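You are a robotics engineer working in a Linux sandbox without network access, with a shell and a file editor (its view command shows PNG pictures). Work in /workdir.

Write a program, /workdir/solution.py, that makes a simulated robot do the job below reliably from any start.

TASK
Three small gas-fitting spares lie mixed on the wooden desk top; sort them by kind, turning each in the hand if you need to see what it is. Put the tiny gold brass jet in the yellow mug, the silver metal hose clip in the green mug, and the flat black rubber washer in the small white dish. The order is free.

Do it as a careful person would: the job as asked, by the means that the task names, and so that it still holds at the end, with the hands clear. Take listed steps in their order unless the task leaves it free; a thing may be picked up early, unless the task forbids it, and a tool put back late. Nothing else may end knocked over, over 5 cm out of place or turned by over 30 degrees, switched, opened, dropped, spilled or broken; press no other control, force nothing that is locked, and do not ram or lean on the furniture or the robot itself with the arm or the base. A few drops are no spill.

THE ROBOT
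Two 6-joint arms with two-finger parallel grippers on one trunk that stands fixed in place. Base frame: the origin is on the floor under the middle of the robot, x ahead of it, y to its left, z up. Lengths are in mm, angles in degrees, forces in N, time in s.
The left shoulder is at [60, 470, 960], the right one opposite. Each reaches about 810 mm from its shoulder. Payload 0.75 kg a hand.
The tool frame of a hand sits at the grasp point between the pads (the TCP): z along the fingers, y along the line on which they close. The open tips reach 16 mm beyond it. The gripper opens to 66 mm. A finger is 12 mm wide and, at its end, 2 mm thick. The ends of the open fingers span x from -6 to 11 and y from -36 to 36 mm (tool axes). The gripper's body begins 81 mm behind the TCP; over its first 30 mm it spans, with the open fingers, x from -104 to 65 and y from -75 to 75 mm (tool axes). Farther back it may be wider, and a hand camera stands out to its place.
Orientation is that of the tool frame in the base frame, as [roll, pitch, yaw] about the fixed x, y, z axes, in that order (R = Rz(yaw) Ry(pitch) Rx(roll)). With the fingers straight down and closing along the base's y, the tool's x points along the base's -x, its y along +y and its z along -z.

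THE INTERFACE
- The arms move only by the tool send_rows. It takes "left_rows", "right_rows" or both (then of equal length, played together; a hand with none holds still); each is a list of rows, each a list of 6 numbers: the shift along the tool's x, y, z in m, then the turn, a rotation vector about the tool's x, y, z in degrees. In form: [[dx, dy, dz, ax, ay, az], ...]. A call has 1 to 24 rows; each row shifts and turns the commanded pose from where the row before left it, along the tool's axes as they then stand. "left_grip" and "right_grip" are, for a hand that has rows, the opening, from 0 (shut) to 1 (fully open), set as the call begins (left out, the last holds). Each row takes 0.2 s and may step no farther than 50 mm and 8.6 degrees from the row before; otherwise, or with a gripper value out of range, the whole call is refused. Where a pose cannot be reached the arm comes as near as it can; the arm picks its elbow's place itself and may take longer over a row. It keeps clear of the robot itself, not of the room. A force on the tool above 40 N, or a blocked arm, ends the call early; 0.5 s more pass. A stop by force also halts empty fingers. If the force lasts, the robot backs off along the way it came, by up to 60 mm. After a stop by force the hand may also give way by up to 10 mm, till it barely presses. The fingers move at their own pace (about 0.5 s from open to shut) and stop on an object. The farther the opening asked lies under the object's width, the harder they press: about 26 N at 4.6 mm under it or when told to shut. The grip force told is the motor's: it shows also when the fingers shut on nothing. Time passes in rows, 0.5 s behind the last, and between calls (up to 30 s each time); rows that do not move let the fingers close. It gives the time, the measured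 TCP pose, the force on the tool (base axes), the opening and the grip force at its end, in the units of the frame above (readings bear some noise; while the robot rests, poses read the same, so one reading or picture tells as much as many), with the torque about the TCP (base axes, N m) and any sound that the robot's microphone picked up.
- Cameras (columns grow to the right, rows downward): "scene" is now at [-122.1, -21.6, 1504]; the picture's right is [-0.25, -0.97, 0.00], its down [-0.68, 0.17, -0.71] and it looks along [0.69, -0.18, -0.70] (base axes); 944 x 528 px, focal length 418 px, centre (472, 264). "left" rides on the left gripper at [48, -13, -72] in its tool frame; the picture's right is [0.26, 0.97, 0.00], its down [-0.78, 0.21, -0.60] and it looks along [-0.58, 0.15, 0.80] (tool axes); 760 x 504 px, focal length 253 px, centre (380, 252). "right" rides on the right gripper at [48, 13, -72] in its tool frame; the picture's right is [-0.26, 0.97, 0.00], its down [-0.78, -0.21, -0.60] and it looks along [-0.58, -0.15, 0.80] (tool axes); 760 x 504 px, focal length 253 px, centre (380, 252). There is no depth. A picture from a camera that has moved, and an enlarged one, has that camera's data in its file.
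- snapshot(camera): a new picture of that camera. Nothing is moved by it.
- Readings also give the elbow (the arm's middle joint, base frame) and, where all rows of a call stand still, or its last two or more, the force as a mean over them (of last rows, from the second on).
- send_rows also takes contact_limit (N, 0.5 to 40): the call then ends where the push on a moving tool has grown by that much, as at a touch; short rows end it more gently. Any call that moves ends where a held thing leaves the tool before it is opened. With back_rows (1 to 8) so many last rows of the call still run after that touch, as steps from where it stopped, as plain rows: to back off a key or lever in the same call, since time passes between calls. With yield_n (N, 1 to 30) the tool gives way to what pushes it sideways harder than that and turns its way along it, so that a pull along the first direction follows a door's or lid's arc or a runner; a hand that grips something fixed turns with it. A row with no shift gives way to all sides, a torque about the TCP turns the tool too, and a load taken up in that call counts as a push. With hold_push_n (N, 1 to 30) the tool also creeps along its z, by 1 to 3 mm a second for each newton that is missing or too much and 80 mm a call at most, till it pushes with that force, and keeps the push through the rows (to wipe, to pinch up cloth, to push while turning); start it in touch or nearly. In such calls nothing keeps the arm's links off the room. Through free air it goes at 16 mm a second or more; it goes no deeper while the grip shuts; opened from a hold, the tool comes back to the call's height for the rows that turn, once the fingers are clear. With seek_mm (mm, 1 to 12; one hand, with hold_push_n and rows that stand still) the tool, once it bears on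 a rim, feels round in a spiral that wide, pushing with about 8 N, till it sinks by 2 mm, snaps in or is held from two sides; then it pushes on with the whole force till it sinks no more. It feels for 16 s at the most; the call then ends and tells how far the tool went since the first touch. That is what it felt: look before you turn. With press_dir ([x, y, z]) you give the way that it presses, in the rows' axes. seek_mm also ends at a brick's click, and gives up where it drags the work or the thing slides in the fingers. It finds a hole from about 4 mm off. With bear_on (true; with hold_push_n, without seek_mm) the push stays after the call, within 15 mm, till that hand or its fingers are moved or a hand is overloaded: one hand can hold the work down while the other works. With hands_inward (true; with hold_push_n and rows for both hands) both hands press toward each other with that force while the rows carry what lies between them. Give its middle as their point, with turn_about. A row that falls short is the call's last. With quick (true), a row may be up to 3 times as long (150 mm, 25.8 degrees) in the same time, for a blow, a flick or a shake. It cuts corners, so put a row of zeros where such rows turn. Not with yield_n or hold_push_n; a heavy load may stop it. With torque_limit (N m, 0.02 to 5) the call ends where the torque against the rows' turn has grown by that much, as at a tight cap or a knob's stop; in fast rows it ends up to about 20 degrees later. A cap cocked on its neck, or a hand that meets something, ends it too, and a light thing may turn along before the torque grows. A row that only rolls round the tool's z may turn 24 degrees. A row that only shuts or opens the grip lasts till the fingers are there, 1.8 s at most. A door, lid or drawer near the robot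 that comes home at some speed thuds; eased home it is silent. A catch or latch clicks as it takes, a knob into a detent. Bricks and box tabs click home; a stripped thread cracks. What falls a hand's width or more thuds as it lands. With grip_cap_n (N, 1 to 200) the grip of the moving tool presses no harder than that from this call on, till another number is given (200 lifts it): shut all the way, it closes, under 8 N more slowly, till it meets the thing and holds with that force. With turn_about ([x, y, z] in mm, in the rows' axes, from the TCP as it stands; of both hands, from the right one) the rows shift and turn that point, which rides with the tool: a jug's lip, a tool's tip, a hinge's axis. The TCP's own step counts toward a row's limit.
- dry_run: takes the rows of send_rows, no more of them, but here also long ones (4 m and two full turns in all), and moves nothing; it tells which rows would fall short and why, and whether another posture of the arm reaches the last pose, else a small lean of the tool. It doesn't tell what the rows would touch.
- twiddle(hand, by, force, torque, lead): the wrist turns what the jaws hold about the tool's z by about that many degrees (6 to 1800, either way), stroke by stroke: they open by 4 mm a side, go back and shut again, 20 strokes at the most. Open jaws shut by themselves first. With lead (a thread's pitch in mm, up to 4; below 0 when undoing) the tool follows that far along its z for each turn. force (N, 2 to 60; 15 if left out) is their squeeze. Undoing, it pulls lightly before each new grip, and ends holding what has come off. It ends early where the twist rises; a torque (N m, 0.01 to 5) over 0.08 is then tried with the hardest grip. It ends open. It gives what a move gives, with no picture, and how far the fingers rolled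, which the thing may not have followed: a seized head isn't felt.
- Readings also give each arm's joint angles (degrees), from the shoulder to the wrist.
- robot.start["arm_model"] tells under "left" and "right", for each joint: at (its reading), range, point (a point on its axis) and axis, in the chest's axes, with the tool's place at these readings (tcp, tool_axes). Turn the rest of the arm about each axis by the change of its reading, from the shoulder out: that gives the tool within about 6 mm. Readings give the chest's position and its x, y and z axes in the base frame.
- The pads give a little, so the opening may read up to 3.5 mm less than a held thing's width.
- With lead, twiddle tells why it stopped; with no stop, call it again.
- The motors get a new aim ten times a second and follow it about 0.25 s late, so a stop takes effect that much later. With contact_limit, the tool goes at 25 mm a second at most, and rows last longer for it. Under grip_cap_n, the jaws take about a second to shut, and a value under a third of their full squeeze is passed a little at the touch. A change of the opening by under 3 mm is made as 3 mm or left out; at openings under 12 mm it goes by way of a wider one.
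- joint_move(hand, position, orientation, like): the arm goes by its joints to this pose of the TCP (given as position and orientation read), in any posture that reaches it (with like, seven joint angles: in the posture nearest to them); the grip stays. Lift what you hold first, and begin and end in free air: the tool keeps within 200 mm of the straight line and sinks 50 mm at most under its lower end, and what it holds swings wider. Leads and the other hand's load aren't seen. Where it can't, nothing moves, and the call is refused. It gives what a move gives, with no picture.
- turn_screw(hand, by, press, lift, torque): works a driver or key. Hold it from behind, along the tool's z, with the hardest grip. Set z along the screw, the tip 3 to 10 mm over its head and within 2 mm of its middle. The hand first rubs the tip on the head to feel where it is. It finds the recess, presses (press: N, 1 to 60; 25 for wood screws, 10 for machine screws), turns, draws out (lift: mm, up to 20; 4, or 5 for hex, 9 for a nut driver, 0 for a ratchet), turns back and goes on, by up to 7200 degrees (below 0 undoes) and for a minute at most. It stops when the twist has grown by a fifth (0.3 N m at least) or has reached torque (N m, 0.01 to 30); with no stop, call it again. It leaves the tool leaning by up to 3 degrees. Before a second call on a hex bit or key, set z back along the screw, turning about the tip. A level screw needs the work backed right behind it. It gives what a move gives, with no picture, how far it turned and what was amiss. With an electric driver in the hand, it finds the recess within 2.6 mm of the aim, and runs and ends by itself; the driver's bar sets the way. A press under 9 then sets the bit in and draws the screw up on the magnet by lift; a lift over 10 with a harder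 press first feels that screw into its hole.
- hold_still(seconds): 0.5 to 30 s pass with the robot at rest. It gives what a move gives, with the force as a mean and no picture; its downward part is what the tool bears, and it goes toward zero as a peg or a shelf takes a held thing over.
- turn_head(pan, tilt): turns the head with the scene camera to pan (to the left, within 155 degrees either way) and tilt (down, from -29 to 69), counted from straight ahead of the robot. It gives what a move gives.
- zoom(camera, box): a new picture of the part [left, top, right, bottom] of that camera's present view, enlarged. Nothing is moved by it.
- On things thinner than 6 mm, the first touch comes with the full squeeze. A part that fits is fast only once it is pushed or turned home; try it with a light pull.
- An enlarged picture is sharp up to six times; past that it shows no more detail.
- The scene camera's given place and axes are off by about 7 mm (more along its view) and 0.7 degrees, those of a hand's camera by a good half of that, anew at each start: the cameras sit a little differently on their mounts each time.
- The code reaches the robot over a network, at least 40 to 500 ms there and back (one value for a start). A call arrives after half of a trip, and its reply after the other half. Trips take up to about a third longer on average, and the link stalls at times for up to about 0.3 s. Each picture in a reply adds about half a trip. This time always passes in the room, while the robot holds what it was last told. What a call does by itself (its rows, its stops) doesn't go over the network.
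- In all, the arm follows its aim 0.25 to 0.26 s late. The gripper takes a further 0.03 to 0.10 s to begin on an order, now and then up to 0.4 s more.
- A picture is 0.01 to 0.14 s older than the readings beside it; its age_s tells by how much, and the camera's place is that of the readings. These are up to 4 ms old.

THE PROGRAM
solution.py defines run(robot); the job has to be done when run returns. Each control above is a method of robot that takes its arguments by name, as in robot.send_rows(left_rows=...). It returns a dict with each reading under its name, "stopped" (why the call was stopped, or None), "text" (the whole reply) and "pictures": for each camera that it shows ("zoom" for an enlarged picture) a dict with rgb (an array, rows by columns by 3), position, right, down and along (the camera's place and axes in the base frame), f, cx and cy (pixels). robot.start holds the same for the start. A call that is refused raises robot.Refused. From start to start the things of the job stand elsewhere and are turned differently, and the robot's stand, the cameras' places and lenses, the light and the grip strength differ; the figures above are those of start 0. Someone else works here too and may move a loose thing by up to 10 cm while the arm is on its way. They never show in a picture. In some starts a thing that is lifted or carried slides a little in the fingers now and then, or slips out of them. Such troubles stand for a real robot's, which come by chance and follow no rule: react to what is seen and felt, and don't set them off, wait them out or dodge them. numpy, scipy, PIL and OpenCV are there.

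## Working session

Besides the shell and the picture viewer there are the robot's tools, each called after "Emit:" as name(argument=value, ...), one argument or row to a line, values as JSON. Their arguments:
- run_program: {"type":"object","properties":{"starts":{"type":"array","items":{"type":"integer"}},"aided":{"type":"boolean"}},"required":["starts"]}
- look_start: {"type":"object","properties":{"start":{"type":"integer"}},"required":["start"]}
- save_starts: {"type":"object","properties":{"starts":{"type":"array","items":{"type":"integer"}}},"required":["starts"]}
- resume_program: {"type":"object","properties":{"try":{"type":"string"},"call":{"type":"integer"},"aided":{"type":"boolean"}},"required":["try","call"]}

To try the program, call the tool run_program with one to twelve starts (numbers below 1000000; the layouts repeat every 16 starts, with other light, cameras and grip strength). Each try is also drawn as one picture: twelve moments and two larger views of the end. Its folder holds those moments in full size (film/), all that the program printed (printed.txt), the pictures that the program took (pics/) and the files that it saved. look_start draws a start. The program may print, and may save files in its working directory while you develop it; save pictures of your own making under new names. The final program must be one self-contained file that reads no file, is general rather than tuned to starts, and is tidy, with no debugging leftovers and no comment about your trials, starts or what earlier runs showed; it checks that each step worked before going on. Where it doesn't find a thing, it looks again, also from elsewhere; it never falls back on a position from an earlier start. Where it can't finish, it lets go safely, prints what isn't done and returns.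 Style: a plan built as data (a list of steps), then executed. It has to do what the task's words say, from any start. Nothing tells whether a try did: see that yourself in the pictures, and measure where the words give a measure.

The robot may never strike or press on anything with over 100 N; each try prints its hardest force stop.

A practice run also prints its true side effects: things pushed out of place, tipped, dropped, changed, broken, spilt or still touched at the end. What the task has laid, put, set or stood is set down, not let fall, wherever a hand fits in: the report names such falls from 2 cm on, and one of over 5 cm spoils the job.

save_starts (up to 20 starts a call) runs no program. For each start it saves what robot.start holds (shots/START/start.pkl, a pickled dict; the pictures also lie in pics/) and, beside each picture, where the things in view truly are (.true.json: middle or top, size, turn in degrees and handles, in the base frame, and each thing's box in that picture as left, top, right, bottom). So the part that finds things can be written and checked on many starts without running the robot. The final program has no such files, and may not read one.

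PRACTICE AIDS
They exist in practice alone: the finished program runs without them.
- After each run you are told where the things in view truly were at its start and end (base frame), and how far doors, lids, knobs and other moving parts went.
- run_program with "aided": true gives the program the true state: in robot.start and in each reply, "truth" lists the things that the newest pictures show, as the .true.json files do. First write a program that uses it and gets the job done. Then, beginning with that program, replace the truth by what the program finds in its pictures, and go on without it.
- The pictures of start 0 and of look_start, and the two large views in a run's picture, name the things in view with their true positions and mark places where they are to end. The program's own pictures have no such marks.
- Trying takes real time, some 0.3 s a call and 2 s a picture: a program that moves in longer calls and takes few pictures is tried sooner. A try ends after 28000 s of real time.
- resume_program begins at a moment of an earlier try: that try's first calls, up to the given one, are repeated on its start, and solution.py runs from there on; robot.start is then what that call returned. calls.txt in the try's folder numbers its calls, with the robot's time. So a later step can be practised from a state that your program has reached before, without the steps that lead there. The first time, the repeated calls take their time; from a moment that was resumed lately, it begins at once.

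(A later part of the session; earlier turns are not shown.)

Emit:
run_program(
  starts=[102,113,114,115,116,119,123,125,127,134,137,139],
  aided=true,
)

```text
start 102: the program ran to its end; ended at 227 s after 135 calls; force stops 0; side effects: none; picture: runs/021_start102/film.png
truly, at the start (base frame, mm): brass jet middle [483.0, 33.0, 806.0], turned 178.0 degrees; mug middle [569.0, -33.0, 847.0], turned 179.0 degrees; hose clip middle [481.0, -169.0, 804.0], turned 92.0 degrees; mug middle [576.0, -154.0, 847.0], turned 180.0 degrees; gas washer middle [442.0, 124.0, 801.0], turned -135.0 degrees; small dish middle [560.0, 70.0, 818.0], turned -90.0 degrees; calculator equals key middle [518.0, 201.0, 825.0], slid to -0.0 (shut 0.0, open 3.0); calculator zero key middle [516.0, 230.0, 825.0], slid to -0.0 (shut 0.0, open 3.0); calculator clear key middle [514.0, 259.0, 825.0], slid to -0.0 (shut 0.0, open 3.0); calculator plus key middle [549.0, 175.0, 825.0], slid to -0.0 (shut 0.0, open 3.0); calculator nine key middle [547.0, 204.0, 825.0], slid to -0.0 (shut 0.0, open 3.0); calculator eight key middle [545.0, 232.0, 825.0], slid to -0.0 (shut 0.0, open 3.0); calculator seven key middle [543.0, 261.0, 825.0], slid to -0.0 (shut 0.0, open 3.0); calculator minus key middle [578.0, 177.0, 825.0], slid to -0.0 (shut 0.0, open 3.0); calculator six key middle [576.0, 206.0, 825.0], slid to -0.0 (shut 0.0, open 3.0); calculator five key middle [574.0, 234.0, 825.0], slid to -0.0 (shut 0.0, open 3.0)
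truly, at the end (base frame, mm): mug middle [569.0, -33.0, 847.0], turned 179.0 degrees; hose clip middle [613.0, -145.0, 811.0], turned 75.0 degrees; mug middle [576.0, -154.0, 847.0], turned 180.0 degrees; gas washer middle [560.0, 72.0, 805.0], turned -131.0 degrees; small dish middle [560.0, 70.0, 818.0], turned -90.0 degrees; calculator clear key middle [514.0, 259.0, 825.0], slid to -0.0 (shut 0.0, open 3.0); calculator zero key middle [516.0, 230.0, 825.0], slid to -0.0 (shut 0.0, open 3.0); garlic roll middle [508.0, -491.0, 823.0]; gas receipt middle [530.0, -300.0, 800.0], its own corners [[469.0, -360.0, 800.0], [567.0, -378.0, 800.0], [591.0, -240.0, 800.0], [493.0, -222.0, 800.0]], 100% lying open; calculator seven key middle [543.0, 261.0, 825.0], slid to -0.0 (shut 0.0, open 3.0); calculator equals key middle [518.0, 201.0, 825.0], slid to -0.0 (shut 0.0, open 3.0); calculator eight key middle [545.0, 232.0, 825.0], slid to -0.0 (shut 0.0, open 3.0); calculator nine key middle [547.0, 204.0, 825.0], slid to -0.0 (shut 0.0, open 3.0); calculator four key middle [571.0, 263.0, 825.0], slid to -0.0 (shut 0.0, open 3.0); calculator five key middle [574.0, 234.0, 825.0], slid to -0.0 (shut 0.0, open 3.0); calculator plus key middle [549.0, 175.0, 825.0], slid to -0.0 (shut 0.0, open 3.0)
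truly, parts that move: calculator equals key slides from 0 (shut) to 3 (open) mm: -0 at the start, -0 to -0 on the way, -0 at the end; calculator zero key slides from 0 (shut) to 3 (open) mm: -0 at the start, -0 to -0 on the way, -0 at the end; calculator clear key slides from 0 (shut) to 3 (open) mm: -0 at the start, -0 to -0 on the way, -0 at the end; calculator plus key slides from 0 (shut) to 3 (open) mm: -0 at the start, -0 to -0 on the way, -0 at the end; calculator nine key slides from 0 (shut) to 3 (open) mm: -0 at the start, -0 to -0 on the way, -0 at the end; calculator eight key slides from 0 (shut) to 3 (open) mm: -0 at the start, -0 to -0 on the way, -0 at the end; calculator seven key slides from 0 (shut) to 3 (open) mm: -0 at the start, -0 to -0 on the way, -0 at the end; calculator minus key slides from 0 (shut) to 3 (open) mm: -0 at the start, -0 to -0 on the way, -0 at the end
brass jet: the hand camera does not show it
Done: rubber washer into the white dish
Done: brass jet into the yellow mug
Done: hose clip into the green mug
calls 135 pics 43 cpu 24

start 113: the program ran to its end; ended at 169 s after 115 calls; force stops 0; side effects: none; picture: runs/021_start113/film.png
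truly, at the start (base frame, mm): brass jet middle [422.0, -88.0, 806.0], turned -92.0 degrees; mug middle [608.0, -40.0, 847.0], turned 0.0 degrees; hose clip middle [484.0, -68.0, 804.0], turned -1.0 degrees; mug middle [497.0, -154.0, 847.0], turned 172.0 degrees; gas washer middle [468.0, 113.0, 801.0], turned -8.0 degrees; small dish middle [543.0, 80.0, 818.0], turned 179.0 degrees; calculator equals key middle [518.0, 202.0, 825.0], slid to -0.0 (shut 0.0, open 3.0); calculator zero key middle [516.0, 231.0, 825.0], slid to -0.0 (shut 0.0, open 3.0); calculator plus key middle [549.0, 175.0, 825.0], slid to -0.0 (shut 0.0, open 3.0); calculator clear key middle [514.0, 259.0, 825.0], slid to -0.0 (shut 0.0, open 3.0); calculator nine key middle [547.0, 204.0, 825.0], slid to -0.0 (shut 0.0, open 3.0); calculator eight key middle [545.0, 233.0, 825.0], slid to -0.0 (shut 0.0, open 3.0); calculator minus key middle [578.0, 177.0, 825.0], slid to -0.0 (shut 0.0, open 3.0); calculator seven key middle [543.0, 261.0, 825.0], slid to -0.0 (shut 0.0, open 3.0); calculator six key middle [575.0, 206.0, 825.0], slid to -0.0 (shut 0.0, open 3.0); calculator five key middle [573.0, 235.0, 825.0], slid to -0.0 (shut 0.0, open 3.0)
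truly, at the end (base frame, mm): mug middle [608.0, -41.0, 847.0], turned -1.0 degrees; hose clip middle [523.0, -154.0, 811.0], turned 50.0 degrees; mug middle [497.0, -154.0, 847.0], turned 172.0 degrees; gas washer middle [543.0, 81.0, 805.0], turned -17.0 degrees; small dish middle [543.0, 80.0, 818.0], turned 179.0 degrees; calculator clear key middle [514.0, 259.0, 825.0], slid to -0.0 (shut 0.0, open 3.0); calculator zero key middle [516.0, 231.0, 825.0], slid to -0.0 (shut 0.0, open 3.0); garlic roll middle [508.0, -491.0, 823.0]; gas receipt middle [530.0, -300.0, 800.0], its own corners [[469.0, -360.0, 800.0], [567.0, -378.0, 800.0], [591.0, -240.0, 800.0], [493.0, -222.0, 800.0]], 100% lying open; calculator equals key middle [518.0, 202.0, 825.0], slid to -0.0 (shut 0.0, open 3.0); calculator seven key middle [543.0, 261.0, 825.0], slid to -0.0 (shut 0.0, open 3.0); calculator eight key middle [545.0, 233.0, 825.0], slid to -0.0 (shut 0.0, open 3.0); calculator nine key middle [547.0, 204.0, 825.0], slid to -0.0 (shut 0.0, open 3.0); calculator four key middle [571.0, 264.0, 825.0], slid to -0.0 (shut 0.0, open 3.0); calculator five key middle [573.0, 235.0, 825.0], slid to -0.0 (shut 0.0, open 3.0); calculator plus key middle [549.0, 175.0, 825.0], slid to -0.0 (shut 0.0, open 3.0)
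truly, parts that move: calculator equals key slides from 0 (shut) to 3 (open) mm: -0 at the start, -0 to -0 on the way, -0 at the end; calculator zero key slides from 0 (shut) to 3 (open) mm: -0 at the start, -0 to -0 on the way, -0 at the end; calculator plus key slides from 0 (shut) to 3 (open) mm: -0 at the start, -0 to -0 on the way, -0 at the end; calculator clear key slides from 0 (shut) to 3 (open) mm: -0 at the start, -0 to -0 on the way, -0 at the end; calculator nine key slides from 0 (shut) to 3 (open) mm: -0 at the start, -0 to -0 on the way, -0 at the end; calculator eight key slides from 0 (shut) to 3 (open) mm: -0 at the start, -0 to -0 on the way, -0 at the end; calculator minus key slides from 0 (shut) to 3 (open) mm: -0 at the start, -0 to -0 on the way, -0 at the end; calculator seven key slides from 0 (shut) to 3 (open) mm: -0 at the start, -0 to -0 on the way, -0 at the end
Done: rubber washer into the white dish
Done: brass jet into the yellow mug
Done: hose clip into the green mug
calls 115 pics 35 cpu 19

start 114: the program ran to its end; ended at 241 s after 135 calls; force stops 0; side effects: none; picture: runs/021_start114/film.png
truly, at the start (base frame, mm): brass jet middle [421.0, -126.0, 806.0], turned 81.0 degrees; mug middle [608.0, -40.0, 847.0], turned 0.0 degrees; hose clip middle [416.0, -221.0, 804.0], turned -66.0 degrees; mug middle [598.0, -150.0, 847.0], turned 0.0 degrees; gas washer middle [426.0, 140.0, 801.0], turned -4.0 degrees; small dish middle [471.0, 59.0, 818.0], turned 161.0 degrees; calculator equals key middle [518.0, 201.0, 825.0], slid to -0.0 (shut 0.0, open 3.0); calculator zero key middle [516.0, 230.0, 825.0], slid to -0.0 (shut 0.0, open 3.0); calculator plus key middle [549.0, 175.0, 825.0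], slid to -0.0 (shut 0.0, open 3.0); calculator clear key middle [514.0, 259.0, 825.0], slid to -0.0 (shut 0.0, open 3.0); calculator nine key middle [547.0, 204.0, 825.0], slid to -0.0 (shut 0.0, open 3.0); calculator eight key middle [545.0, 232.0, 825.0], slid to -0.0 (shut 0.0, open 3.0); calculator seven key middle [543.0, 261.0, 825.0], slid to -0.0 (shut 0.0, open 3.0); calculator minus key middle [578.0, 177.0, 825.0], slid to -0.0 (shut 0.0, open 3.0); calculator six key middle [576.0, 206.0, 825.0], slid to -0.0 (shut 0.0, open 3.0); calculator five key middle [574.0, 234.0, 825.0], slid to -0.0 (shut 0.0, open 3.0)
truly, at the end (base frame, mm): mug middle [608.0, -40.0, 847.0], turned 0.0 degrees; mug middle [598.0, -150.0, 847.0], turned 0.0 degrees; gas washer middle [560.0, 60.0, 805.0], turned -1.0 degrees; small dish middle [557.0, 63.0, 818.0], turned 161.0 degrees; calculator clear key middle [514.0, 259.0, 825.0], slid to -0.0 (shut 0.0, open 3.0); calculator zero key middle [516.0, 230.0, 825.0], slid to -0.0 (shut 0.0, open 3.0); calculator equals key middle [518.0, 201.0, 825.0], slid to -0.0 (shut 0.0, open 3.0); garlic roll middle [508.0, -491.0, 823.0]; calculator seven key middle [543.0, 261.0, 825.0], slid to -0.0 (shut 0.0, open 3.0); gas receipt middle [530.0, -300.0, 800.0], its own corners [[469.0, -360.0, 800.0], [567.0, -378.0, 800.0], [591.0, -240.0, 800.0], [493.0, -222.0, 800.0]], 100% lying open; calculator eight key middle [545.0, 232.0, 825.0], slid to -0.0 (shut 0.0, open 3.0); calculator nine key middle [547.0, 204.0, 825.0], slid to -0.0 (shut 0.0, open 3.0); calculator four key middle [571.0, 263.0, 825.0], slid to -0.0 (shut 0.0, open 3.0); calculator five key middle [574.0, 234.0, 825.0], slid to -0.0 (shut 0.0, open 3.0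); calculator plus key middle [549.0, 175.0, 825.0], slid to -0.0 (shut 0.0, open 3.0); calculator six key middle [576.0, 206.0, 825.0], slid to -0.0 (shut 0.0, open 3.0)
truly, parts that move: calculator equals key slides from 0 (shut) to 3 (open) mm: -0 at the start, -0 to -0 on the way, -0 at the end; calculator zero key slides from 0 (shut) to 3 (open) mm: -0 at the start, -0 to -0 on the way, -0 at the end; calculator plus key slides from 0 (shut) to 3 (open) mm: -0 at the start, -0 to -0 on the way, -0 at the end; calculator clear key slides from 0 (shut) to 3 (open) mm: -0 at the start, -0 to -0 on the way, -0 at the end; calculator nine key slides from 0 (shut) to 3 (open) mm: -0 at the start, -0 to -0 on the way, -0 at the end; calculator eight key slides from 0 (shut) to 3 (open) mm: -0 at the start, -0 to -0 on the way, -0 at the end; calculator seven key slides from 0 (shut) to 3 (open) mm: -0 at the start, -0 to -0 on the way, -0 at the end; calculator minus key slides from 0 (shut) to 3 (open) mm: -0 at the start, -0 to -0 on the way, -0 at the end
Done: rubber washer into the white dish
Done: brass jet into the yellow mug
Done: hose clip into the green mug
calls 135 pics 45 cpu 26

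start 115: the program ran to its end; ended at 176 s after 117 calls; force stops 0; side effects: none; picture: runs/021_start115/film.png
truly, at the start (base frame, mm): brass jet middle [504.0, -225.0, 806.0], turned 92.0 degrees; mug middle [587.0, -41.0, 847.0], turned 94.0 degrees; hose clip middle [493.0, -167.0, 804.0], turned 61.0 degrees; mug middle [598.0, -200.0, 847.0], turned 0.0 degrees; gas washer middle [425.0, -116.0, 801.0], turned -5.0 degrees; small dish middle [469.0, 8.0, 818.0], turned 31.0 degrees; gas receipt middle [530.0, -350.0, 800.0], its own corners [[469.0, -410.0, 800.0], [567.0, -428.0, 800.0], [591.0, -290.0, 800.0], [493.0, -272.0, 800.0]], 100% lying open; calculator equals key middle [518.0, 152.0, 825.0], slid to -0.0 (shut 0.0, open 3.0); calculator zero key middle [516.0, 181.0, 825.0], slid to -0.0 (shut 0.0, open 3.0); calculator clear key middle [514.0, 209.0, 825.0], slid to -0.0 (shut 0.0, open 3.0); calculator plus key middle [549.0, 125.0, 825.0], slid to -0.0 (shut 0.0, open 3.0); calculator nine key middle [547.0, 154.0, 825.0], slid to -0.0 (shut 0.0, open 3.0); calculator eight key middle [545.0, 183.0, 825.0], slid to -0.0 (shut 0.0, open 3.0); calculator seven key middle [543.0, 211.0, 825.0], slid to -0.0 (shut 0.0, open 3.0); calculator minus key middle [578.0, 127.0, 825.0], slid to -0.0 (shut 0.0, open 3.0); calculator six key middle [575.0, 156.0, 825.0], slid to -0.0 (shut 0.0, open 3.0)
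truly, at the end (base frame, mm): mug middle [587.0, -41.0, 847.0], turned 94.0 degrees; mug middle [598.0, -200.0, 847.0], turned 0.0 degrees; gas washer middle [469.0, 10.0, 805.0], turned -2.0 degrees; small dish middle [469.0, 8.0, 818.0], turned 31.0 degrees; calculator clear key middle [514.0, 209.0, 825.0], slid to -0.0 (shut 0.0, open 3.0); calculator zero key middle [516.0, 181.0, 825.0], slid to -0.0 (shut 0.0, open 3.0); gas receipt middle [530.0, -350.0, 800.0], its own corners [[469.0, -410.0, 800.0], [567.0, -428.0, 800.0], [591.0, -290.0, 800.0], [493.0, -272.0, 800.0]], 100% lying open; calculator seven key middle [543.0, 211.0, 825.0], slid to -0.0 (shut 0.0, open 3.0); calculator equals key middle [518.0, 152.0, 825.0], slid to -0.0 (shut 0.0, open 3.0); calculator eight key middle [545.0, 183.0, 825.0], slid to -0.0 (shut 0.0, open 3.0); garlic roll middle [508.0, -541.0, 823.0]; calculator four key middle [571.0, 214.0, 825.0], slid to -0.0 (shut 0.0, open 3.0); calculator nine key middle [547.0, 154.0, 825.0], slid to -0.0 (shut 0.0, open 3.0); calculator five key middle [573.0, 185.0, 825.0], slid to -0.0 (shut 0.0, open 3.0); calculator plus key middle [549.0, 125.0, 825.0], slid to -0.0 (shut 0.0, open 3.0); calculator one key middle [600.0, 216.0, 825.0], slid to -0.0 (shut 0.0, open 3.0)
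truly, parts that move: calculator equals key slides from 0 (shut) to 3 (open) mm: -0 at the start, -0 to -0 on the way, -0 at the end; calculator zero key slides from 0 (shut) to 3 (open) mm: -0 at the start, -0 to -0 on the way, -0 at the end; calculator clear key slides from 0 (shut) to 3 (open) mm: -0 at the start, -0 to -0 on the way, -0 at the end; calculator plus key slides from 0 (shut) to 3 (open) mm: -0 at the start, -0 to -0 on the way, -0 at the end; calculator nine key slides from 0 (shut) to 3 (open) mm: -0 at the start, -0 to -0 on the way, -0 at the end; calculator eight key slides from 0 (shut) to 3 (open) mm: -0 at the start, -0 to -0 on the way, -0 at the end; calculator seven key slides from 0 (shut) to 3 (open) mm: -0 at the start, -0 to -0 on the way, -0 at the end; calculator minus key slides from 0 (shut) to 3 (open) mm: -0 at the start, -0 to -0 on the way, -0 at the end
Done: rubber washer into the white dish
Done: brass jet into the yellow mug
Done: hose clip into the green mug
calls 117 pics 35 cpu 19

start 116: the program ran to its end; ended at 188 s after 131 calls; force stops 0; side effects: none; picture: runs/021_start116/film.png
truly, at the start (base frame, mm): brass jet middle [494.0, -52.0, 806.0], turned 117.0 degrees; mug middle [608.0, -40.0, 847.0], turned 0.0 degrees; hose clip middle [425.0, -248.0, 804.0], turned 56.0 degrees; mug middle [598.0, -150.0, 847.0], turned 0.0 degrees; gas washer middle [452.0, 131.0, 801.0], turned 158.0 degrees; small dish middle [560.0, 70.0, 818.0], turned -90.0 degrees; calculator equals key middle [518.0, 201.0, 825.0], slid to -0.0 (shut 0.0, open 3.0); calculator zero key middle [516.0, 230.0, 825.0], slid to -0.0 (shut 0.0, open 3.0); calculator plus key middle [549.0, 175.0, 825.0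], slid to -0.0 (shut 0.0, open 3.0); calculator clear key middle [514.0, 259.0, 825.0], slid to -0.0 (shut 0.0, open 3.0); calculator nine key middle [547.0, 204.0, 825.0], slid to -0.0 (shut 0.0, open 3.0); calculator eight key middle [545.0, 232.0, 825.0], slid to -0.0 (shut 0.0, open 3.0); calculator minus key middle [578.0, 177.0, 825.0], slid to -0.0 (shut 0.0, open 3.0); calculator seven key middle [543.0, 261.0, 825.0], slid to -0.0 (shut 0.0, open 3.0); calculator six key middle [576.0, 206.0, 825.0], slid to -0.0 (shut 0.0, open 3.0); calculator five key middle [574.0, 234.0, 825.0], slid to -0.0 (shut 0.0, open 3.0)
truly, at the end (base frame, mm): brass jet middle [572.0, -40.0, 812.0], turned 77.0 degrees; mug middle [608.0, -40.0, 847.0], turned 0.0 degrees; mug middle [598.0, -150.0, 847.0], turned 0.0 degrees; gas washer middle [562.0, 69.0, 805.0], turned 160.0 degrees; small dish middle [560.0, 70.0, 818.0], turned -90.0 degrees; calculator clear key middle [514.0, 259.0, 825.0], slid to -0.0 (shut 0.0, open 3.0); calculator zero key middle [516.0, 230.0, 825.0], slid to -0.0 (shut 0.0, open 3.0); garlic roll middle [508.0, -491.0, 823.0]; calculator seven key middle [543.0, 261.0, 825.0], slid to -0.0 (shut 0.0, open 3.0); calculator equals key middle [518.0, 201.0, 825.0], slid to -0.0 (shut 0.0, open 3.0); gas receipt middle [530.0, -300.0, 800.0], its own corners [[469.0, -360.0, 800.0], [567.0, -378.0, 800.0], [591.0, -240.0, 800.0], [493.0, -222.0, 800.0]], 100% lying open; calculator eight key middle [545.0, 232.0, 825.0], slid to -0.0 (shut 0.0, open 3.0); calculator nine key middle [547.0, 204.0, 825.0], slid to -0.0 (shut 0.0, open 3.0); calculator four key middle [571.0, 263.0, 825.0], slid to -0.0 (shut 0.0, open 3.0); calculator five key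 middle [574.0, 234.0, 825.0], slid to -0.0 (shut 0.0, open 3.0); calculator plus key middle [549.0, 175.0, 825.0], slid to -0.0 (shut 0.0, open 3.0)
truly, parts that move: calculator equals key slides from 0 (shut) to 3 (open) mm: -0 at the start, -0 to -0 on the way, -0 at the end; calculator zero key slides from 0 (shut) to 3 (open) mm: -0 at the start, -0 to -0 on the way, -0 at the end; calculator plus key slides from 0 (shut) to 3 (open) mm: -0 at the start, -0 to -0 on the way, -0 at the end; calculator clear key slides from 0 (shut) to 3 (open) mm: -0 at the start, -0 to -0 on the way, -0 at the end; calculator nine key slides from 0 (shut) to 3 (open) mm: -0 at the start, -0 to -0 on the way, -0 at the end; calculator eight key slides from 0 (shut) to 3 (open) mm: -0 at the start, -0 to -0 on the way, -0 at the end; calculator minus key slides from 0 (shut) to 3 (open) mm: -0 at the start, -0 to -0 on the way, -0 at the end; calculator seven key slides from 0 (shut) to 3 (open) mm: -0 at the start, -0 to -0 on the way, -0 at the end
Done: rubber washer into the white dish
Done: brass jet into the yellow mug
Done: hose clip into the green mug
calls 131 pics 36 cpu 20

start 119: the program ran to its end; ended at 182 s after 122 calls; force stops 0; side effects: none; picture: runs/021_start119/film.png
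truly, at the start (base frame, mm): brass jet middle [480.0, -151.0, 806.0], turned 83.0 degrees; mug middle [608.0, -40.0, 847.0], turned 0.0 degrees; hose clip middle [502.0, -83.0, 804.0], turned 63.0 degrees; mug middle [598.0, -150.0, 847.0], turned 0.0 degrees; gas washer middle [483.0, 75.0, 801.0], turned 40.0 degrees; small dish middle [560.0, 70.0, 818.0], turned -90.0 degrees; calculator equals key middle [518.0, 202.0, 825.0], slid to -0.0 (shut 0.0, open 3.0); calculator zero key middle [516.0, 231.0, 825.0], slid to -0.0 (shut 0.0, open 3.0); calculator plus key middle [549.0, 175.0, 825.0], slid to -0.0 (shut 0.0, open 3.0); calculator clear key middle [514.0, 259.0, 825.0], slid to -0.0 (shut 0.0, open 3.0); calculator nine key middle [547.0, 204.0, 825.0], slid to -0.0 (shut 0.0, open 3.0); calculator eight key middle [545.0, 233.0, 825.0], slid to -0.0 (shut 0.0, open 3.0); calculator minus key middle [578.0, 177.0, 825.0], slid to -0.0 (shut 0.0, open 3.0); calculator seven key middle [543.0, 261.0, 825.0], slid to -0.0 (shut 0.0, open 3.0); calculator six key middle [575.0, 206.0, 825.0], slid to -0.0 (shut 0.0, open 3.0); calculator five key middle [573.0, 235.0, 825.0], slid to -0.0 (shut 0.0, open 3.0)
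truly, at the end (base frame, mm): brass jet middle [594.0, -22.0, 813.0], turned 153.0 degrees; mug middle [608.0, -40.0, 847.0], turned 0.0 degrees; hose clip middle [588.0, -145.0, 811.0], turned 104.0 degrees; mug middle [598.0, -150.0, 847.0], turned 0.0 degrees; gas washer middle [562.0, 68.0, 805.0], turned 14.0 degrees; small dish middle [560.0, 70.0, 818.0], turned -90.0 degrees; calculator clear key middle [514.0, 259.0, 825.0], slid to -0.0 (shut 0.0, open 3.0); calculator zero key middle [516.0, 231.0, 825.0], slid to -0.0 (shut 0.0, open 3.0); calculator seven key middle [543.0, 261.0, 825.0], slid to -0.0 (shut 0.0, open 3.0); calculator equals key middle [518.0, 202.0, 825.0], slid to -0.0 (shut 0.0, open 3.0); gas receipt middle [530.0, -300.0, 800.0], its own corners [[469.0, -360.0, 800.0], [567.0, -378.0, 800.0], [591.0, -240.0, 800.0], [493.0, -222.0, 800.0]], 100% lying open; garlic roll middle [508.0, -491.0, 823.0]; calculator eight key middle [545.0, 233.0, 825.0], slid to -0.0 (shut 0.0, open 3.0); calculator nine key middle [547.0, 204.0, 825.0], slid to -0.0 (shut 0.0, open 3.0); calculator four key middle [571.0, 264.0, 825.0], slid to -0.0 (shut 0.0, open 3.0); calculator five key middle [573.0, 235.0, 825.0], slid to -0.0 (shut 0.0, open 3.0)
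truly, parts that move: calculator equals key slides from 0 (shut) to 3 (open) mm: -0 at the start, -0 to -0 on the way, -0 at the end; calculator zero key slides from 0 (shut) to 3 (open) mm: -0 at the start, -0 to -0 on the way, -0 at the end; calculator plus key slides from 0 (shut) to 3 (open) mm: -0 at the start, -0 to -0 on the way, -0 at the end; calculator clear key slides from 0 (shut) to 3 (open) mm: -0 at the start, -0 to -0 on the way, -0 at the end; calculator nine key slides from 0 (shut) to 3 (open) mm: -0 at the start, -0 to -0 on the way, -0 at the end; calculator eight key slides from 0 (shut) to 3 (open) mm: -0 at the start, -0 to -0 on the way, -0 at the end; calculator minus key slides from 0 (shut) to 3 (open) mm: -0 at the start, -0 to -0 on the way, -0 at the end; calculator seven key slides from 0 (shut) to 3 (open) mm: -0 at the start, -0 to -0 on the way, -0 at the end
Done: rubber washer into the white dish
Done: brass jet into the yellow mug
Done: hose clip into the green mug
calls 122 pics 36 cpu 20

start 123: the program ran to its end; ended at 207 s after 117 calls; force stops 0; side effects: none; picture: runs/021_start123/film.png
truly, at the start (base frame, mm): brass jet middle [560.0, -105.0, 806.0], turned 92.0 degrees; mug middle [658.0, -40.0, 847.0], turned 0.0 degrees; hose clip middle [561.0, -28.0, 804.0], turned -133.0 degrees; mug middle [648.0, -150.0, 847.0], turned 0.0 degrees; gas washer middle [500.0, 110.0, 801.0], turned 125.0 degrees; small dish middle [589.0, 61.0, 818.0], turned 84.0 degrees; calculator equals key middle [568.0, 202.0, 825.0], slid to -0.0 (shut 0.0, open 3.0); calculator zero key middle [566.0, 231.0, 825.0], slid to -0.0 (shut 0.0, open 3.0); calculator plus key middle [599.0, 175.0, 825.0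], slid to -0.0 (shut 0.0, open 3.0); calculator clear key middle [564.0, 259.0, 825.0], slid to -0.0 (shut 0.0, open 3.0); calculator nine key middle [597.0, 204.0, 825.0], slid to -0.0 (shut 0.0, open 3.0); calculator eight key middle [595.0, 233.0, 825.0], slid to -0.0 (shut 0.0, open 3.0); calculator minus key middle [628.0, 177.0, 825.0], slid to -0.0 (shut 0.0, open 3.0); calculator seven key middle [593.0, 261.0, 825.0], slid to -0.0 (shut 0.0, open 3.0); calculator six key middle [625.0, 206.0, 825.0], slid to -0.0 (shut 0.0, open 3.0)
truly, at the end (base frame, mm): brass jet middle [637.0, -45.0, 814.0], turned 128.0 degrees; mug middle [658.0, -40.0, 847.0], turned 0.0 degrees; hose clip middle [634.0, -143.0, 811.0], turned -132.0 degrees; mug middle [648.0, -150.0, 847.0], turned 0.0 degrees; gas washer middle [590.0, 61.0, 805.0], turned 124.0 degrees; small dish middle [589.0, 62.0, 818.0], turned 84.0 degrees; calculator clear key middle [564.0, 259.0, 825.0], slid to -0.0 (shut 0.0, open 3.0); calculator zero key middle [566.0, 231.0, 825.0], slid to -0.0 (shut 0.0, open 3.0); calculator equals key middle [568.0, 202.0, 825.0], slid to -0.0 (shut 0.0, open 3.0); garlic roll middle [558.0, -491.0, 823.0]; calculator seven key middle [593.0, 261.0, 825.0], slid to -0.0 (shut 0.0, open 3.0); gas receipt middle [580.0, -300.0, 800.0], its own corners [[519.0, -360.0, 800.0], [617.0, -378.0, 800.0], [641.0, -240.0, 800.0], [543.0, -222.0, 800.0]], 100% lying open; calculator eight key middle [595.0, 233.0, 825.0], slid to -0.0 (shut 0.0, open 3.0)
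truly, parts that move: calculator equals key slides from 0 (shut) to 3 (open) mm: -0 at the start, -0 to -0 on the way, -0 at the end; calculator zero key slides from 0 (shut) to 3 (open) mm: -0 at the start, -0 to -0 on the way, -0 at the end; calculator plus key slides from 0 (shut) to 3 (open) mm: -0 at the start, -0 to -0 on the way, -0 at the end; calculator clear key slides from 0 (shut) to 3 (open) mm: -0 at the start, -0 to -0 on the way, -0 at the end; calculator nine key slides from 0 (shut) to 3 (open) mm: -0 at the start, -0 to -0 on the way, -0 at the end; calculator eight key slides from 0 (shut) to 3 (open) mm: -0 at the start, -0 to -0 on the way, -0 at the end; calculator minus key slides from 0 (shut) to 3 (open) mm: -0 at the start, -0 to -0 on the way, -0 at the end; calculator seven key slides from 0 (shut) to 3 (open) mm: -0 at the start, -0 to -0 on the way, -0 at the end
Done: rubber washer into the white dish
Done: brass jet into the yellow mug
Done: hose clip into the green mug
calls 117 pics 37 cpu 20

start 125: the program ran to its end; ended at 179 s after 126 calls; force stops 0; side effects: none; picture: runs/021_start125/film.png
truly, at the start (base frame, mm): brass jet middle [501.0, -128.0, 806.0], turned -25.0 degrees; mug middle [608.0, -40.0, 847.0], turned 0.0 degrees; hose clip middle [430.0, -64.0, 804.0], turned 113.0 degrees; mug middle [598.0, -150.0, 847.0], turned 0.0 degrees; gas washer middle [519.0, -27.0, 801.0], turned 92.0 degrees; small dish middle [498.0, 70.0, 818.0], turned -168.0 degrees; gas receipt middle [530.0, -300.0, 800.0], its own corners [[469.0, -360.0, 800.0], [567.0, -378.0, 800.0], [591.0, -240.0, 800.0], [493.0, -222.0, 800.0]], 100% lying open; calculator equals key middle [518.0, 202.0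, 825.0], slid to -0.0 (shut 0.0, open 3.0); calculator zero key middle [516.0, 231.0, 825.0], slid to -0.0 (shut 0.0, open 3.0); calculator plus key middle [549.0, 175.0, 825.0], slid to -0.0 (shut 0.0, open 3.0); calculator nine key middle [547.0, 204.0, 825.0], slid to -0.0 (shut 0.0, open 3.0); calculator clear key middle [514.0, 259.0, 825.0], slid to -0.0 (shut 0.0, open 3.0); garlic roll middle [508.0, -491.0, 823.0]; calculator eight key middle [545.0, 233.0, 825.0], slid to -0.0 (shut 0.0, open 3.0); calculator minus key middle [578.0, 177.0, 825.0], slid to -0.0 (shut 0.0, open 3.0); calculator six key middle [575.0, 206.0, 825.0], slid to -0.0 (shut 0.0, open 3.0)
truly, at the end (base frame, mm): mug middle [608.0, -40.0, 847.0], turned 0.0 degrees; mug middle [598.0, -150.0, 847.0], turned 0.0 degrees; gas washer middle [497.0, 66.0, 805.0], turned 124.0 degrees; small dish middle [498.0, 70.0, 818.0], turned -168.0 degrees; calculator clear key middle [514.0, 259.0, 825.0], slid to -0.0 (shut 0.0, open 3.0); calculator zero key middle [516.0, 231.0, 825.0], slid to -0.0 (shut 0.0, open 3.0); calculator equals key middle [518.0, 202.0, 825.0], slid to -0.0 (shut 0.0, open 3.0); calculator seven key middle [543.0, 261.0, 825.0], slid to -0.0 (shut 0.0, open 3.0); calculator eight key middle [545.0, 233.0, 825.0], slid to -0.0 (shut 0.0, open 3.0); garlic roll middle [508.0, -491.0, 823.0]; gas receipt middle [530.0, -300.0, 800.0], its own corners [[469.0, -360.0, 800.0], [567.0, -378.0, 800.0], [591.0, -240.0, 800.0], [493.0, -222.0, 800.0]], 100% lying open; calculator nine key middle [547.0, 204.0, 825.0], slid to -0.0 (shut 0.0, open 3.0); calculator four key middle [571.0, 264.0, 825.0], slid to -0.0 (shut 0.0, open 3.0); calculator five key middle [573.0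, 235.0, 825.0], slid to -0.0 (shut 0.0, open 3.0); calculator plus key middle [549.0, 175.0, 825.0], slid to -0.0 (shut 0.0, open 3.0); calculator six key middle [575.0, 206.0, 825.0], slid to -0.0 (shut 0.0, open 3.0)
truly, parts that move: calculator equals key slides from 0 (shut) to 3 (open) mm: -0 at the start, -0 to -0 on the way, -0 at the end; calculator zero key slides from 0 (shut) to 3 (open) mm: -0 at the start, -0 to -0 on the way, -0 at the end; calculator plus key slides from 0 (shut) to 3 (open) mm: -0 at the start, -0 to -0 on the way, -0 at the end; calculator nine key slides from 0 (shut) to 3 (open) mm: -0 at the start, -0 to -0 on the way, -0 at the end; calculator clear key slides from 0 (shut) to 3 (open) mm: -0 at the start, -0 to -0 on the way, -0 at the end; calculator eight key slides from 0 (shut) to 3 (open) mm: -0 at the start, -0 to -0 on the way, -0 at the end; calculator minus key slides from 0 (shut) to 3 (open) mm: -0 at the start, -0 to -0 on the way, -0 at the end; calculator six key slides from 0 (shut) to 3 (open) mm: -0 at the start, -0 to -0 on the way, -0 at the end
Done: rubber washer into the white dish
Done: brass jet into the yellow mug
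Done: hose clip into the green mug
calls 126 pics 36 cpu 20

start 127: the program ran to its end; ended at 249 s after 139 calls; force stops 0; side effects: none; picture: runs/021_start127/film.png
truly, at the start (base frame, mm): brass jet middle [516.0, -231.0, 806.0], turned 132.0 degrees; mug middle [575.0, -93.0, 847.0], turned -4.0 degrees; hose clip middle [467.0, -246.0, 804.0], turned -41.0 degrees; mug middle [598.0, -200.0, 847.0], turned 0.0 degrees; gas washer middle [473.0, -76.0, 801.0], turned 75.0 degrees; small dish middle [545.0, 7.0, 818.0], turned 178.0 degrees; calculator equals key middle [518.0, 152.0, 825.0], slid to -0.0 (shut 0.0, open 3.0); calculator zero key middle [516.0, 181.0, 825.0], slid to -0.0 (shut 0.0, open 3.0); calculator clear key middle [514.0, 209.0, 825.0], slid to -0.0 (shut 0.0, open 3.0); calculator plus key middle [549.0, 125.0, 825.0], slid to -0.0 (shut 0.0, open 3.0); calculator nine key middle [547.0, 154.0, 825.0], slid to -0.0 (shut 0.0, open 3.0); calculator eight key middle [545.0, 183.0, 825.0], slid to -0.0 (shut 0.0, open 3.0); calculator seven key middle [543.0, 211.0, 825.0], slid to -0.0 (shut 0.0, open 3.0); calculator minus key middle [578.0, 127.0, 825.0], slid to -0.0 (shut 0.0, open 3.0); gas receipt middle [530.0, -350.0, 800.0], its own corners [[469.0, -410.0, 800.0], [567.0, -428.0, 800.0], [591.0, -290.0, 800.0], [493.0, -272.0, 800.0]], 100% lying open; calculator six key middle [575.0, 156.0, 825.0], slid to -0.0 (shut 0.0, open 3.0)
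truly, at the end (base frame, mm): mug middle [575.0, -93.0, 847.0], turned -4.0 degrees; mug middle [598.0, -200.0, 847.0], turned 0.0 degrees; gas washer middle [549.0, 1.0, 805.0], turned 65.0 degrees; small dish middle [545.0, 7.0, 818.0], turned 178.0 degrees; calculator clear key middle [514.0, 209.0, 825.0], slid to -0.0 (shut 0.0, open 3.0); calculator zero key middle [516.0, 181.0, 825.0], slid to -0.0 (shut 0.0, open 3.0); gas receipt middle [530.0, -350.0, 800.0], its own corners [[469.0, -410.0, 800.0], [567.0, -428.0, 800.0], [591.0, -290.0, 800.0], [493.0, -272.0, 800.0]], 100% lying open; calculator seven key middle [543.0, 211.0, 825.0], slid to -0.0 (shut 0.0, open 3.0); calculator equals key middle [518.0, 152.0, 825.0], slid to -0.0 (shut 0.0, open 3.0); calculator eight key middle [545.0, 183.0, 825.0], slid to -0.0 (shut 0.0, open 3.0); garlic roll middle [508.0, -541.0, 823.0]; calculator four key middle [571.0, 214.0, 825.0], slid to -0.0 (shut 0.0, open 3.0); calculator nine key middle [547.0, 154.0, 825.0], slid to -0.0 (shut 0.0, open 3.0); calculator five key middle [573.0, 185.0, 825.0], slid to -0.0 (shut 0.0, open 3.0); calculator plus key middle [549.0, 125.0, 825.0], slid to -0.0 (shut 0.0, open 3.0); calculator one key middle [600.0, 216.0, 825.0], slid to -0.0 (shut 0.0, open 3.0)
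truly, parts that move: calculator equals key slides from 0 (shut) to 3 (open) mm: -0 at the start, -0 to -0 on the way, -0 at the end; calculator zero key slides from 0 (shut) to 3 (open) mm: -0 at the start, -0 to -0 on the way, -0 at the end; calculator clear key slides from 0 (shut) to 3 (open) mm: -0 at the start, -0 to -0 on the way, -0 at the end; calculator plus key slides from 0 (shut) to 3 (open) mm: -0 at the start, -0 to -0 on the way, -0 at the end; calculator nine key slides from 0 (shut) to 3 (open) mm: -0 at the start, -0 to -0 on the way, -0 at the end; calculator eight key slides from 0 (shut) to 3 (open) mm: -0 at the start, -0 to -0 on the way, -0 at the end; calculator seven key slides from 0 (shut) to 3 (open) mm: -0 at the start, -0 to -0 on the way, -0 at the end; calculator minus key slides from 0 (shut) to 3 (open) mm: -0 at the start, -0 to -0 on the way, -0 at the end
rubber washer: the hand camera does not show it
Done: rubber washer into the white dish
Done: brass jet into the yellow mug
Done: hose clip into the green mug
calls 139 pics 46 cpu 28

start 134: the program ran to its end; ended at 221 s after 126 calls; force stops 0; side effects: none; picture: runs/021_start134/film.png
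truly, at the start (base frame, mm): brass jet middle [483.0, 33.0, 806.0], turned 178.0 degrees; mug middle [569.0, -33.0, 847.0], turned 179.0 degrees; hose clip middle [481.0, -169.0, 804.0], turned 92.0 degrees; mug middle [576.0, -154.0, 847.0], turned 180.0 degrees; gas washer middle [442.0, 124.0, 801.0], turned -135.0 degrees; small dish middle [560.0, 70.0, 818.0], turned -90.0 degrees; gas receipt middle [530.0, -300.0, 800.0], its own corners [[469.0, -360.0, 800.0], [567.0, -378.0, 800.0], [591.0, -240.0, 800.0], [493.0, -222.0, 800.0]], 100% lying open; calculator equals key middle [518.0, 201.0, 825.0], slid to -0.0 (shut 0.0, open 3.0); calculator zero key middle [516.0, 230.0, 825.0], slid to -0.0 (shut 0.0, open 3.0); calculator clear key middle [514.0, 259.0, 825.0], slid to -0.0 (shut 0.0, open 3.0); calculator plus key middle [549.0, 175.0, 825.0], slid to -0.0 (shut 0.0, open 3.0); calculator nine key middle [547.0, 204.0, 825.0], slid to -0.0 (shut 0.0, open 3.0); calculator eight key middle [545.0, 232.0, 825.0], slid to -0.0 (shut 0.0, open 3.0); calculator seven key middle [543.0, 261.0, 825.0], slid to -0.0 (shut 0.0, open 3.0); calculator minus key middle [578.0, 177.0, 825.0], slid to -0.0 (shut 0.0, open 3.0); calculator six key middle [576.0, 206.0, 825.0], slid to -0.0 (shut 0.0, open 3.0)
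truly, at the end (base frame, mm): brass jet middle [557.0, -37.0, 812.0], turned 69.0 degrees; mug middle [531.0, -45.0, 847.0], turned 170.0 degrees; hose clip middle [610.0, -145.0, 811.0], turned 90.0 degrees; mug middle [576.0, -154.0, 847.0], turned 180.0 degrees; gas washer middle [562.0, 69.0, 805.0], turned -133.0 degrees; small dish middle [560.0, 70.0, 818.0], turned -90.0 degrees; calculator clear key middle [514.0, 259.0, 825.0], slid to -0.0 (shut 0.0, open 3.0); calculator zero key middle [516.0, 230.0, 825.0], slid to -0.0 (shut 0.0, open 3.0); garlic roll middle [508.0, -491.0, 823.0]; gas receipt middle [530.0, -300.0, 800.0], its own corners [[469.0, -360.0, 800.0], [567.0, -378.0, 800.0], [591.0, -240.0, 800.0], [493.0, -222.0, 800.0]], 100% lying open; calculator seven key middle [543.0, 261.0, 825.0], slid to -0.0 (shut 0.0, open 3.0); calculator equals key middle [518.0, 201.0, 825.0], slid to -0.0 (shut 0.0, open 3.0); calculator eight key middle [545.0, 232.0, 825.0], slid to -0.0 (shut 0.0, open 3.0); calculator nine key middle [547.0, 204.0, 825.0], slid to -0.0 (shut 0.0, open 3.0); calculator four key middle [571.0, 263.0, 825.0], slid to -0.0 (shut 0.0, open 3.0); calculator five key middle [574.0, 234.0, 825.0], slid to -0.0 (shut 0.0, open 3.0)
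truly, parts that move: calculator equals key slides from 0 (shut) to 3 (open) mm: -0 at the start, -0 to -0 on the way, -0 at the end; calculator zero key slides from 0 (shut) to 3 (open) mm: -0 at the start, -0 to -0 on the way, -0 at the end; calculator clear key slides from 0 (shut) to 3 (open) mm: -0 at the start, -0 to -0 on the way, -0 at the end; calculator plus key slides from 0 (shut) to 3 (open) mm: -0 at the start, -0 to -0 on the way, -0 at the end; calculator nine key slides from 0 (shut) to 3 (open) mm: -0 at the start, -0 to -0 on the way, -0 at the end; calculator eight key slides from 0 (shut) to 3 (open) mm: -0 at the start, -0 to -0 on the way, -0 at the end; calculator seven key slides from 0 (shut) to 3 (open) mm: -0 at the start, -0 to -0 on the way, -0 at the end; calculator minus key slides from 0 (shut) to 3 (open) mm: -0 at the start, -0 to -0 on the way, -0 at the end
Done: rubber washer into the white dish
Done: brass jet into the yellow mug
Done: hose clip into the green mug
calls 126 pics 38 cpu 22

start 137: the program ran to its end; ended at 171 s after 115 calls; force stops 0; side effects: none; picture: runs/021_start137/film.png
truly, at the start (base frame, mm): brass jet middle [493.0, 89.0, 806.0], turned -136.0 degrees; mug middle [608.0, -40.0, 847.0], turned 0.0 degrees; hose clip middle [492.0, -161.0, 804.0], turned 124.0 degrees; mug middle [598.0, -150.0, 847.0], turned 0.0 degrees; gas washer middle [486.0, 11.0, 801.0], turned 160.0 degrees; small dish middle [573.0, 65.0, 818.0], turned 2.0 degrees; calculator equals key middle [518.0, 202.0, 825.0], slid to -0.0 (shut 0.0, open 3.0); calculator zero key middle [516.0, 231.0, 825.0], slid to -0.0 (shut 0.0, open 3.0); calculator plus key middle [549.0, 175.0, 825.0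], slid to -0.0 (shut 0.0, open 3.0); calculator clear key middle [514.0, 259.0, 825.0], slid to -0.0 (shut 0.0, open 3.0); gas receipt middle [530.0, -300.0, 800.0], its own corners [[469.0, -360.0, 800.0], [567.0, -378.0, 800.0], [591.0, -240.0, 800.0], [493.0, -222.0, 800.0]], 100% lying open; calculator nine key middle [547.0, 204.0, 825.0], slid to -0.0 (shut 0.0, open 3.0); calculator eight key middle [545.0, 233.0, 825.0], slid to -0.0 (shut 0.0, open 3.0); calculator seven key middle [543.0, 261.0, 825.0], slid to -0.0 (shut 0.0, open 3.0); calculator minus key middle [578.0, 177.0, 825.0], slid to -0.0 (shut 0.0, open 3.0); calculator six key middle [575.0, 206.0, 825.0], slid to -0.0 (shut 0.0, open 3.0)
truly, at the end (base frame, mm): brass jet middle [602.0, -63.0, 812.0], turned 121.0 degrees; mug middle [608.0, -40.0, 847.0], turned 0.0 degrees; mug middle [598.0, -150.0, 847.0], turned 0.0 degrees; gas washer middle [573.0, 65.0, 805.0], turned 165.0 degrees; small dish middle [573.0, 65.0, 818.0], turned 3.0 degrees; calculator clear key middle [514.0, 259.0, 825.0], slid to -0.0 (shut 0.0, open 3.0); calculator zero key middle [516.0, 231.0, 825.0], slid to -0.0 (shut 0.0, open 3.0); calculator seven key middle [543.0, 261.0, 825.0], slid to -0.0 (shut 0.0, open 3.0); calculator equals key middle [518.0, 202.0, 825.0], slid to -0.0 (shut 0.0, open 3.0); garlic roll middle [508.0, -491.0, 823.0]; gas receipt middle [530.0, -300.0, 800.0], its own corners [[469.0, -360.0, 800.0], [567.0, -378.0, 800.0], [591.0, -240.0, 800.0], [493.0, -222.0, 800.0]], 100% lying open; calculator eight key middle [545.0, 233.0, 825.0], slid to -0.0 (shut 0.0, open 3.0); calculator nine key middle [547.0, 204.0, 825.0], slid to -0.0 (shut 0.0, open 3.0); calculator four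 key middle [571.0, 264.0, 825.0], slid to -0.0 (shut 0.0, open 3.0); calculator five key middle [573.0, 235.0, 825.0], slid to -0.0 (shut 0.0, open 3.0); calculator plus key middle [549.0, 175.0, 825.0], slid to -0.0 (shut 0.0, open 3.0)
truly, parts that move: calculator equals key slides from 0 (shut) to 3 (open) mm: -0 at the start, -0 to -0 on the way, -0 at the end; calculator zero key slides from 0 (shut) to 3 (open) mm: -0 at the start, -0 to -0 on the way, -0 at the end; calculator plus key slides from 0 (shut) to 3 (open) mm: -0 at the start, -0 to -0 on the way, -0 at the end; calculator clear key slides from 0 (shut) to 3 (open) mm: -0 at the start, -0 to -0 on the way, -0 at the end; calculator nine key slides from 0 (shut) to 3 (open) mm: -0 at the start, -0 to -0 on the way, -0 at the end; calculator eight key slides from 0 (shut) to 3 (open) mm: -0 at the start, -0 to -0 on the way, -0 at the end; calculator seven key slides from 0 (shut) to 3 (open) mm: -0 at the start, -0 to -0 on the way, -0 at the end; calculator minus key slides from 0 (shut) to 3 (open) mm: -0 at the start, -0 to -0 on the way, -0 at the end
Done: rubber washer into the white dish
Done: brass jet into the yellow mug
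Done: hose clip into the green mug
calls 115 pics 35 cpu 19

start 139: the program ran to its end; ended at 207 s after 125 calls; force stops 0; side effects: none; picture: runs/021_start139/film.png
truly, at the start (base frame, mm): brass jet middle [560.0, -105.0, 806.0], turned 92.0 degrees; mug middle [658.0, -40.0, 847.0], turned 0.0 degrees; hose clip middle [561.0, -28.0, 804.0], turned -133.0 degrees; mug middle [648.0, -150.0, 847.0], turned 0.0 degrees; gas washer middle [500.0, 110.0, 801.0], turned 124.0 degrees; small dish middle [589.0, 61.0, 818.0], turned 84.0 degrees; calculator equals key middle [568.0, 201.0, 825.0], slid to -0.0 (shut 0.0, open 3.0); calculator zero key middle [566.0, 230.0, 825.0], slid to -0.0 (shut 0.0, open 3.0); gas receipt middle [580.0, -300.0, 800.0], its own corners [[519.0, -360.0, 800.0], [617.0, -378.0, 800.0], [641.0, -240.0, 800.0], [543.0, -222.0, 800.0]], 100% lying open; calculator plus key middle [599.0, 175.0, 825.0], slid to -0.0 (shut 0.0, open 3.0); calculator clear key middle [564.0, 259.0, 825.0], slid to -0.0 (shut 0.0, open 3.0); calculator nine key middle [597.0, 204.0, 825.0], slid to -0.0 (shut 0.0, open 3.0); calculator eight key middle [595.0, 232.0, 825.0], slid to -0.0 (shut 0.0, open 3.0); calculator seven key middle [593.0, 261.0, 825.0], slid to -0.0 (shut 0.0, open 3.0); calculator minus key middle [628.0, 177.0, 825.0], slid to -0.0 (shut 0.0, open 3.0); calculator six key middle [626.0, 206.0, 825.0], slid to -0.0 (shut 0.0, open 3.0)
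truly, at the end (base frame, mm): brass jet middle [651.0, -38.0, 813.0], turned 137.0 degrees; mug middle [658.0, -40.0, 847.0], turned 0.0 degrees; hose clip middle [635.0, -143.0, 811.0], turned -152.0 degrees; mug middle [648.0, -150.0, 847.0], turned 0.0 degrees; gas washer middle [591.0, 59.0, 805.0], turned 125.0 degrees; small dish middle [589.0, 61.0, 818.0], turned 84.0 degrees; calculator clear key middle [564.0, 259.0, 825.0], slid to -0.0 (shut 0.0, open 3.0); calculator zero key middle [566.0, 230.0, 825.0], slid to -0.0 (shut 0.0, open 3.0); garlic roll middle [558.0, -491.0, 823.0]; calculator equals key middle [568.0, 201.0, 825.0], slid to -0.0 (shut 0.0, open 3.0); gas receipt middle [580.0, -300.0, 800.0], its own corners [[519.0, -360.0, 800.0], [617.0, -378.0, 800.0], [641.0, -240.0, 800.0], [543.0, -222.0, 800.0]], 100% lying open; calculator seven key middle [593.0, 261.0, 825.0], slid to -0.0 (shut 0.0, open 3.0); calculator eight key middle [595.0, 232.0, 825.0], slid to -0.0 (shut 0.0, open 3.0)
truly, parts that move: calculator equals key slides from 0 (shut) to 3 (open) mm: -0 at the start, -0 to -0 on the way, -0 at the end; calculator zero key slides from 0 (shut) to 3 (open) mm: -0 at the start, -0 to -0 on the way, -0 at the end; calculator plus key slides from 0 (shut) to 3 (open) mm: -0 at the start, -0 to -0 on the way, -0 at the end; calculator clear key slides from 0 (shut) to 3 (open) mm: -0 at the start, -0 to -0 on the way, -0 at the end; calculator nine key slides from 0 (shut) to 3 (open) mm: -0 at the start, -0 to -0 on the way, -0 at the end; calculator eight key slides from 0 (shut) to 3 (open) mm: -0 at the start, -0 to -0 on the way, -0 at the end; calculator seven key slides from 0 (shut) to 3 (open) mm: -0 at the start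, -0 to -0 on the way, -0 at the end; calculator minus key slides from 0 (shut) to 3 (open) mm: -0 at the start, -0 to -0 on the way, -0 at the end
hose clip: the hand camera does not show it
Done: rubber washer into the white dish
Done: brass jet into the yellow mug
Done: hose clip into the green mug
calls 125 pics 43 cpu 24
```

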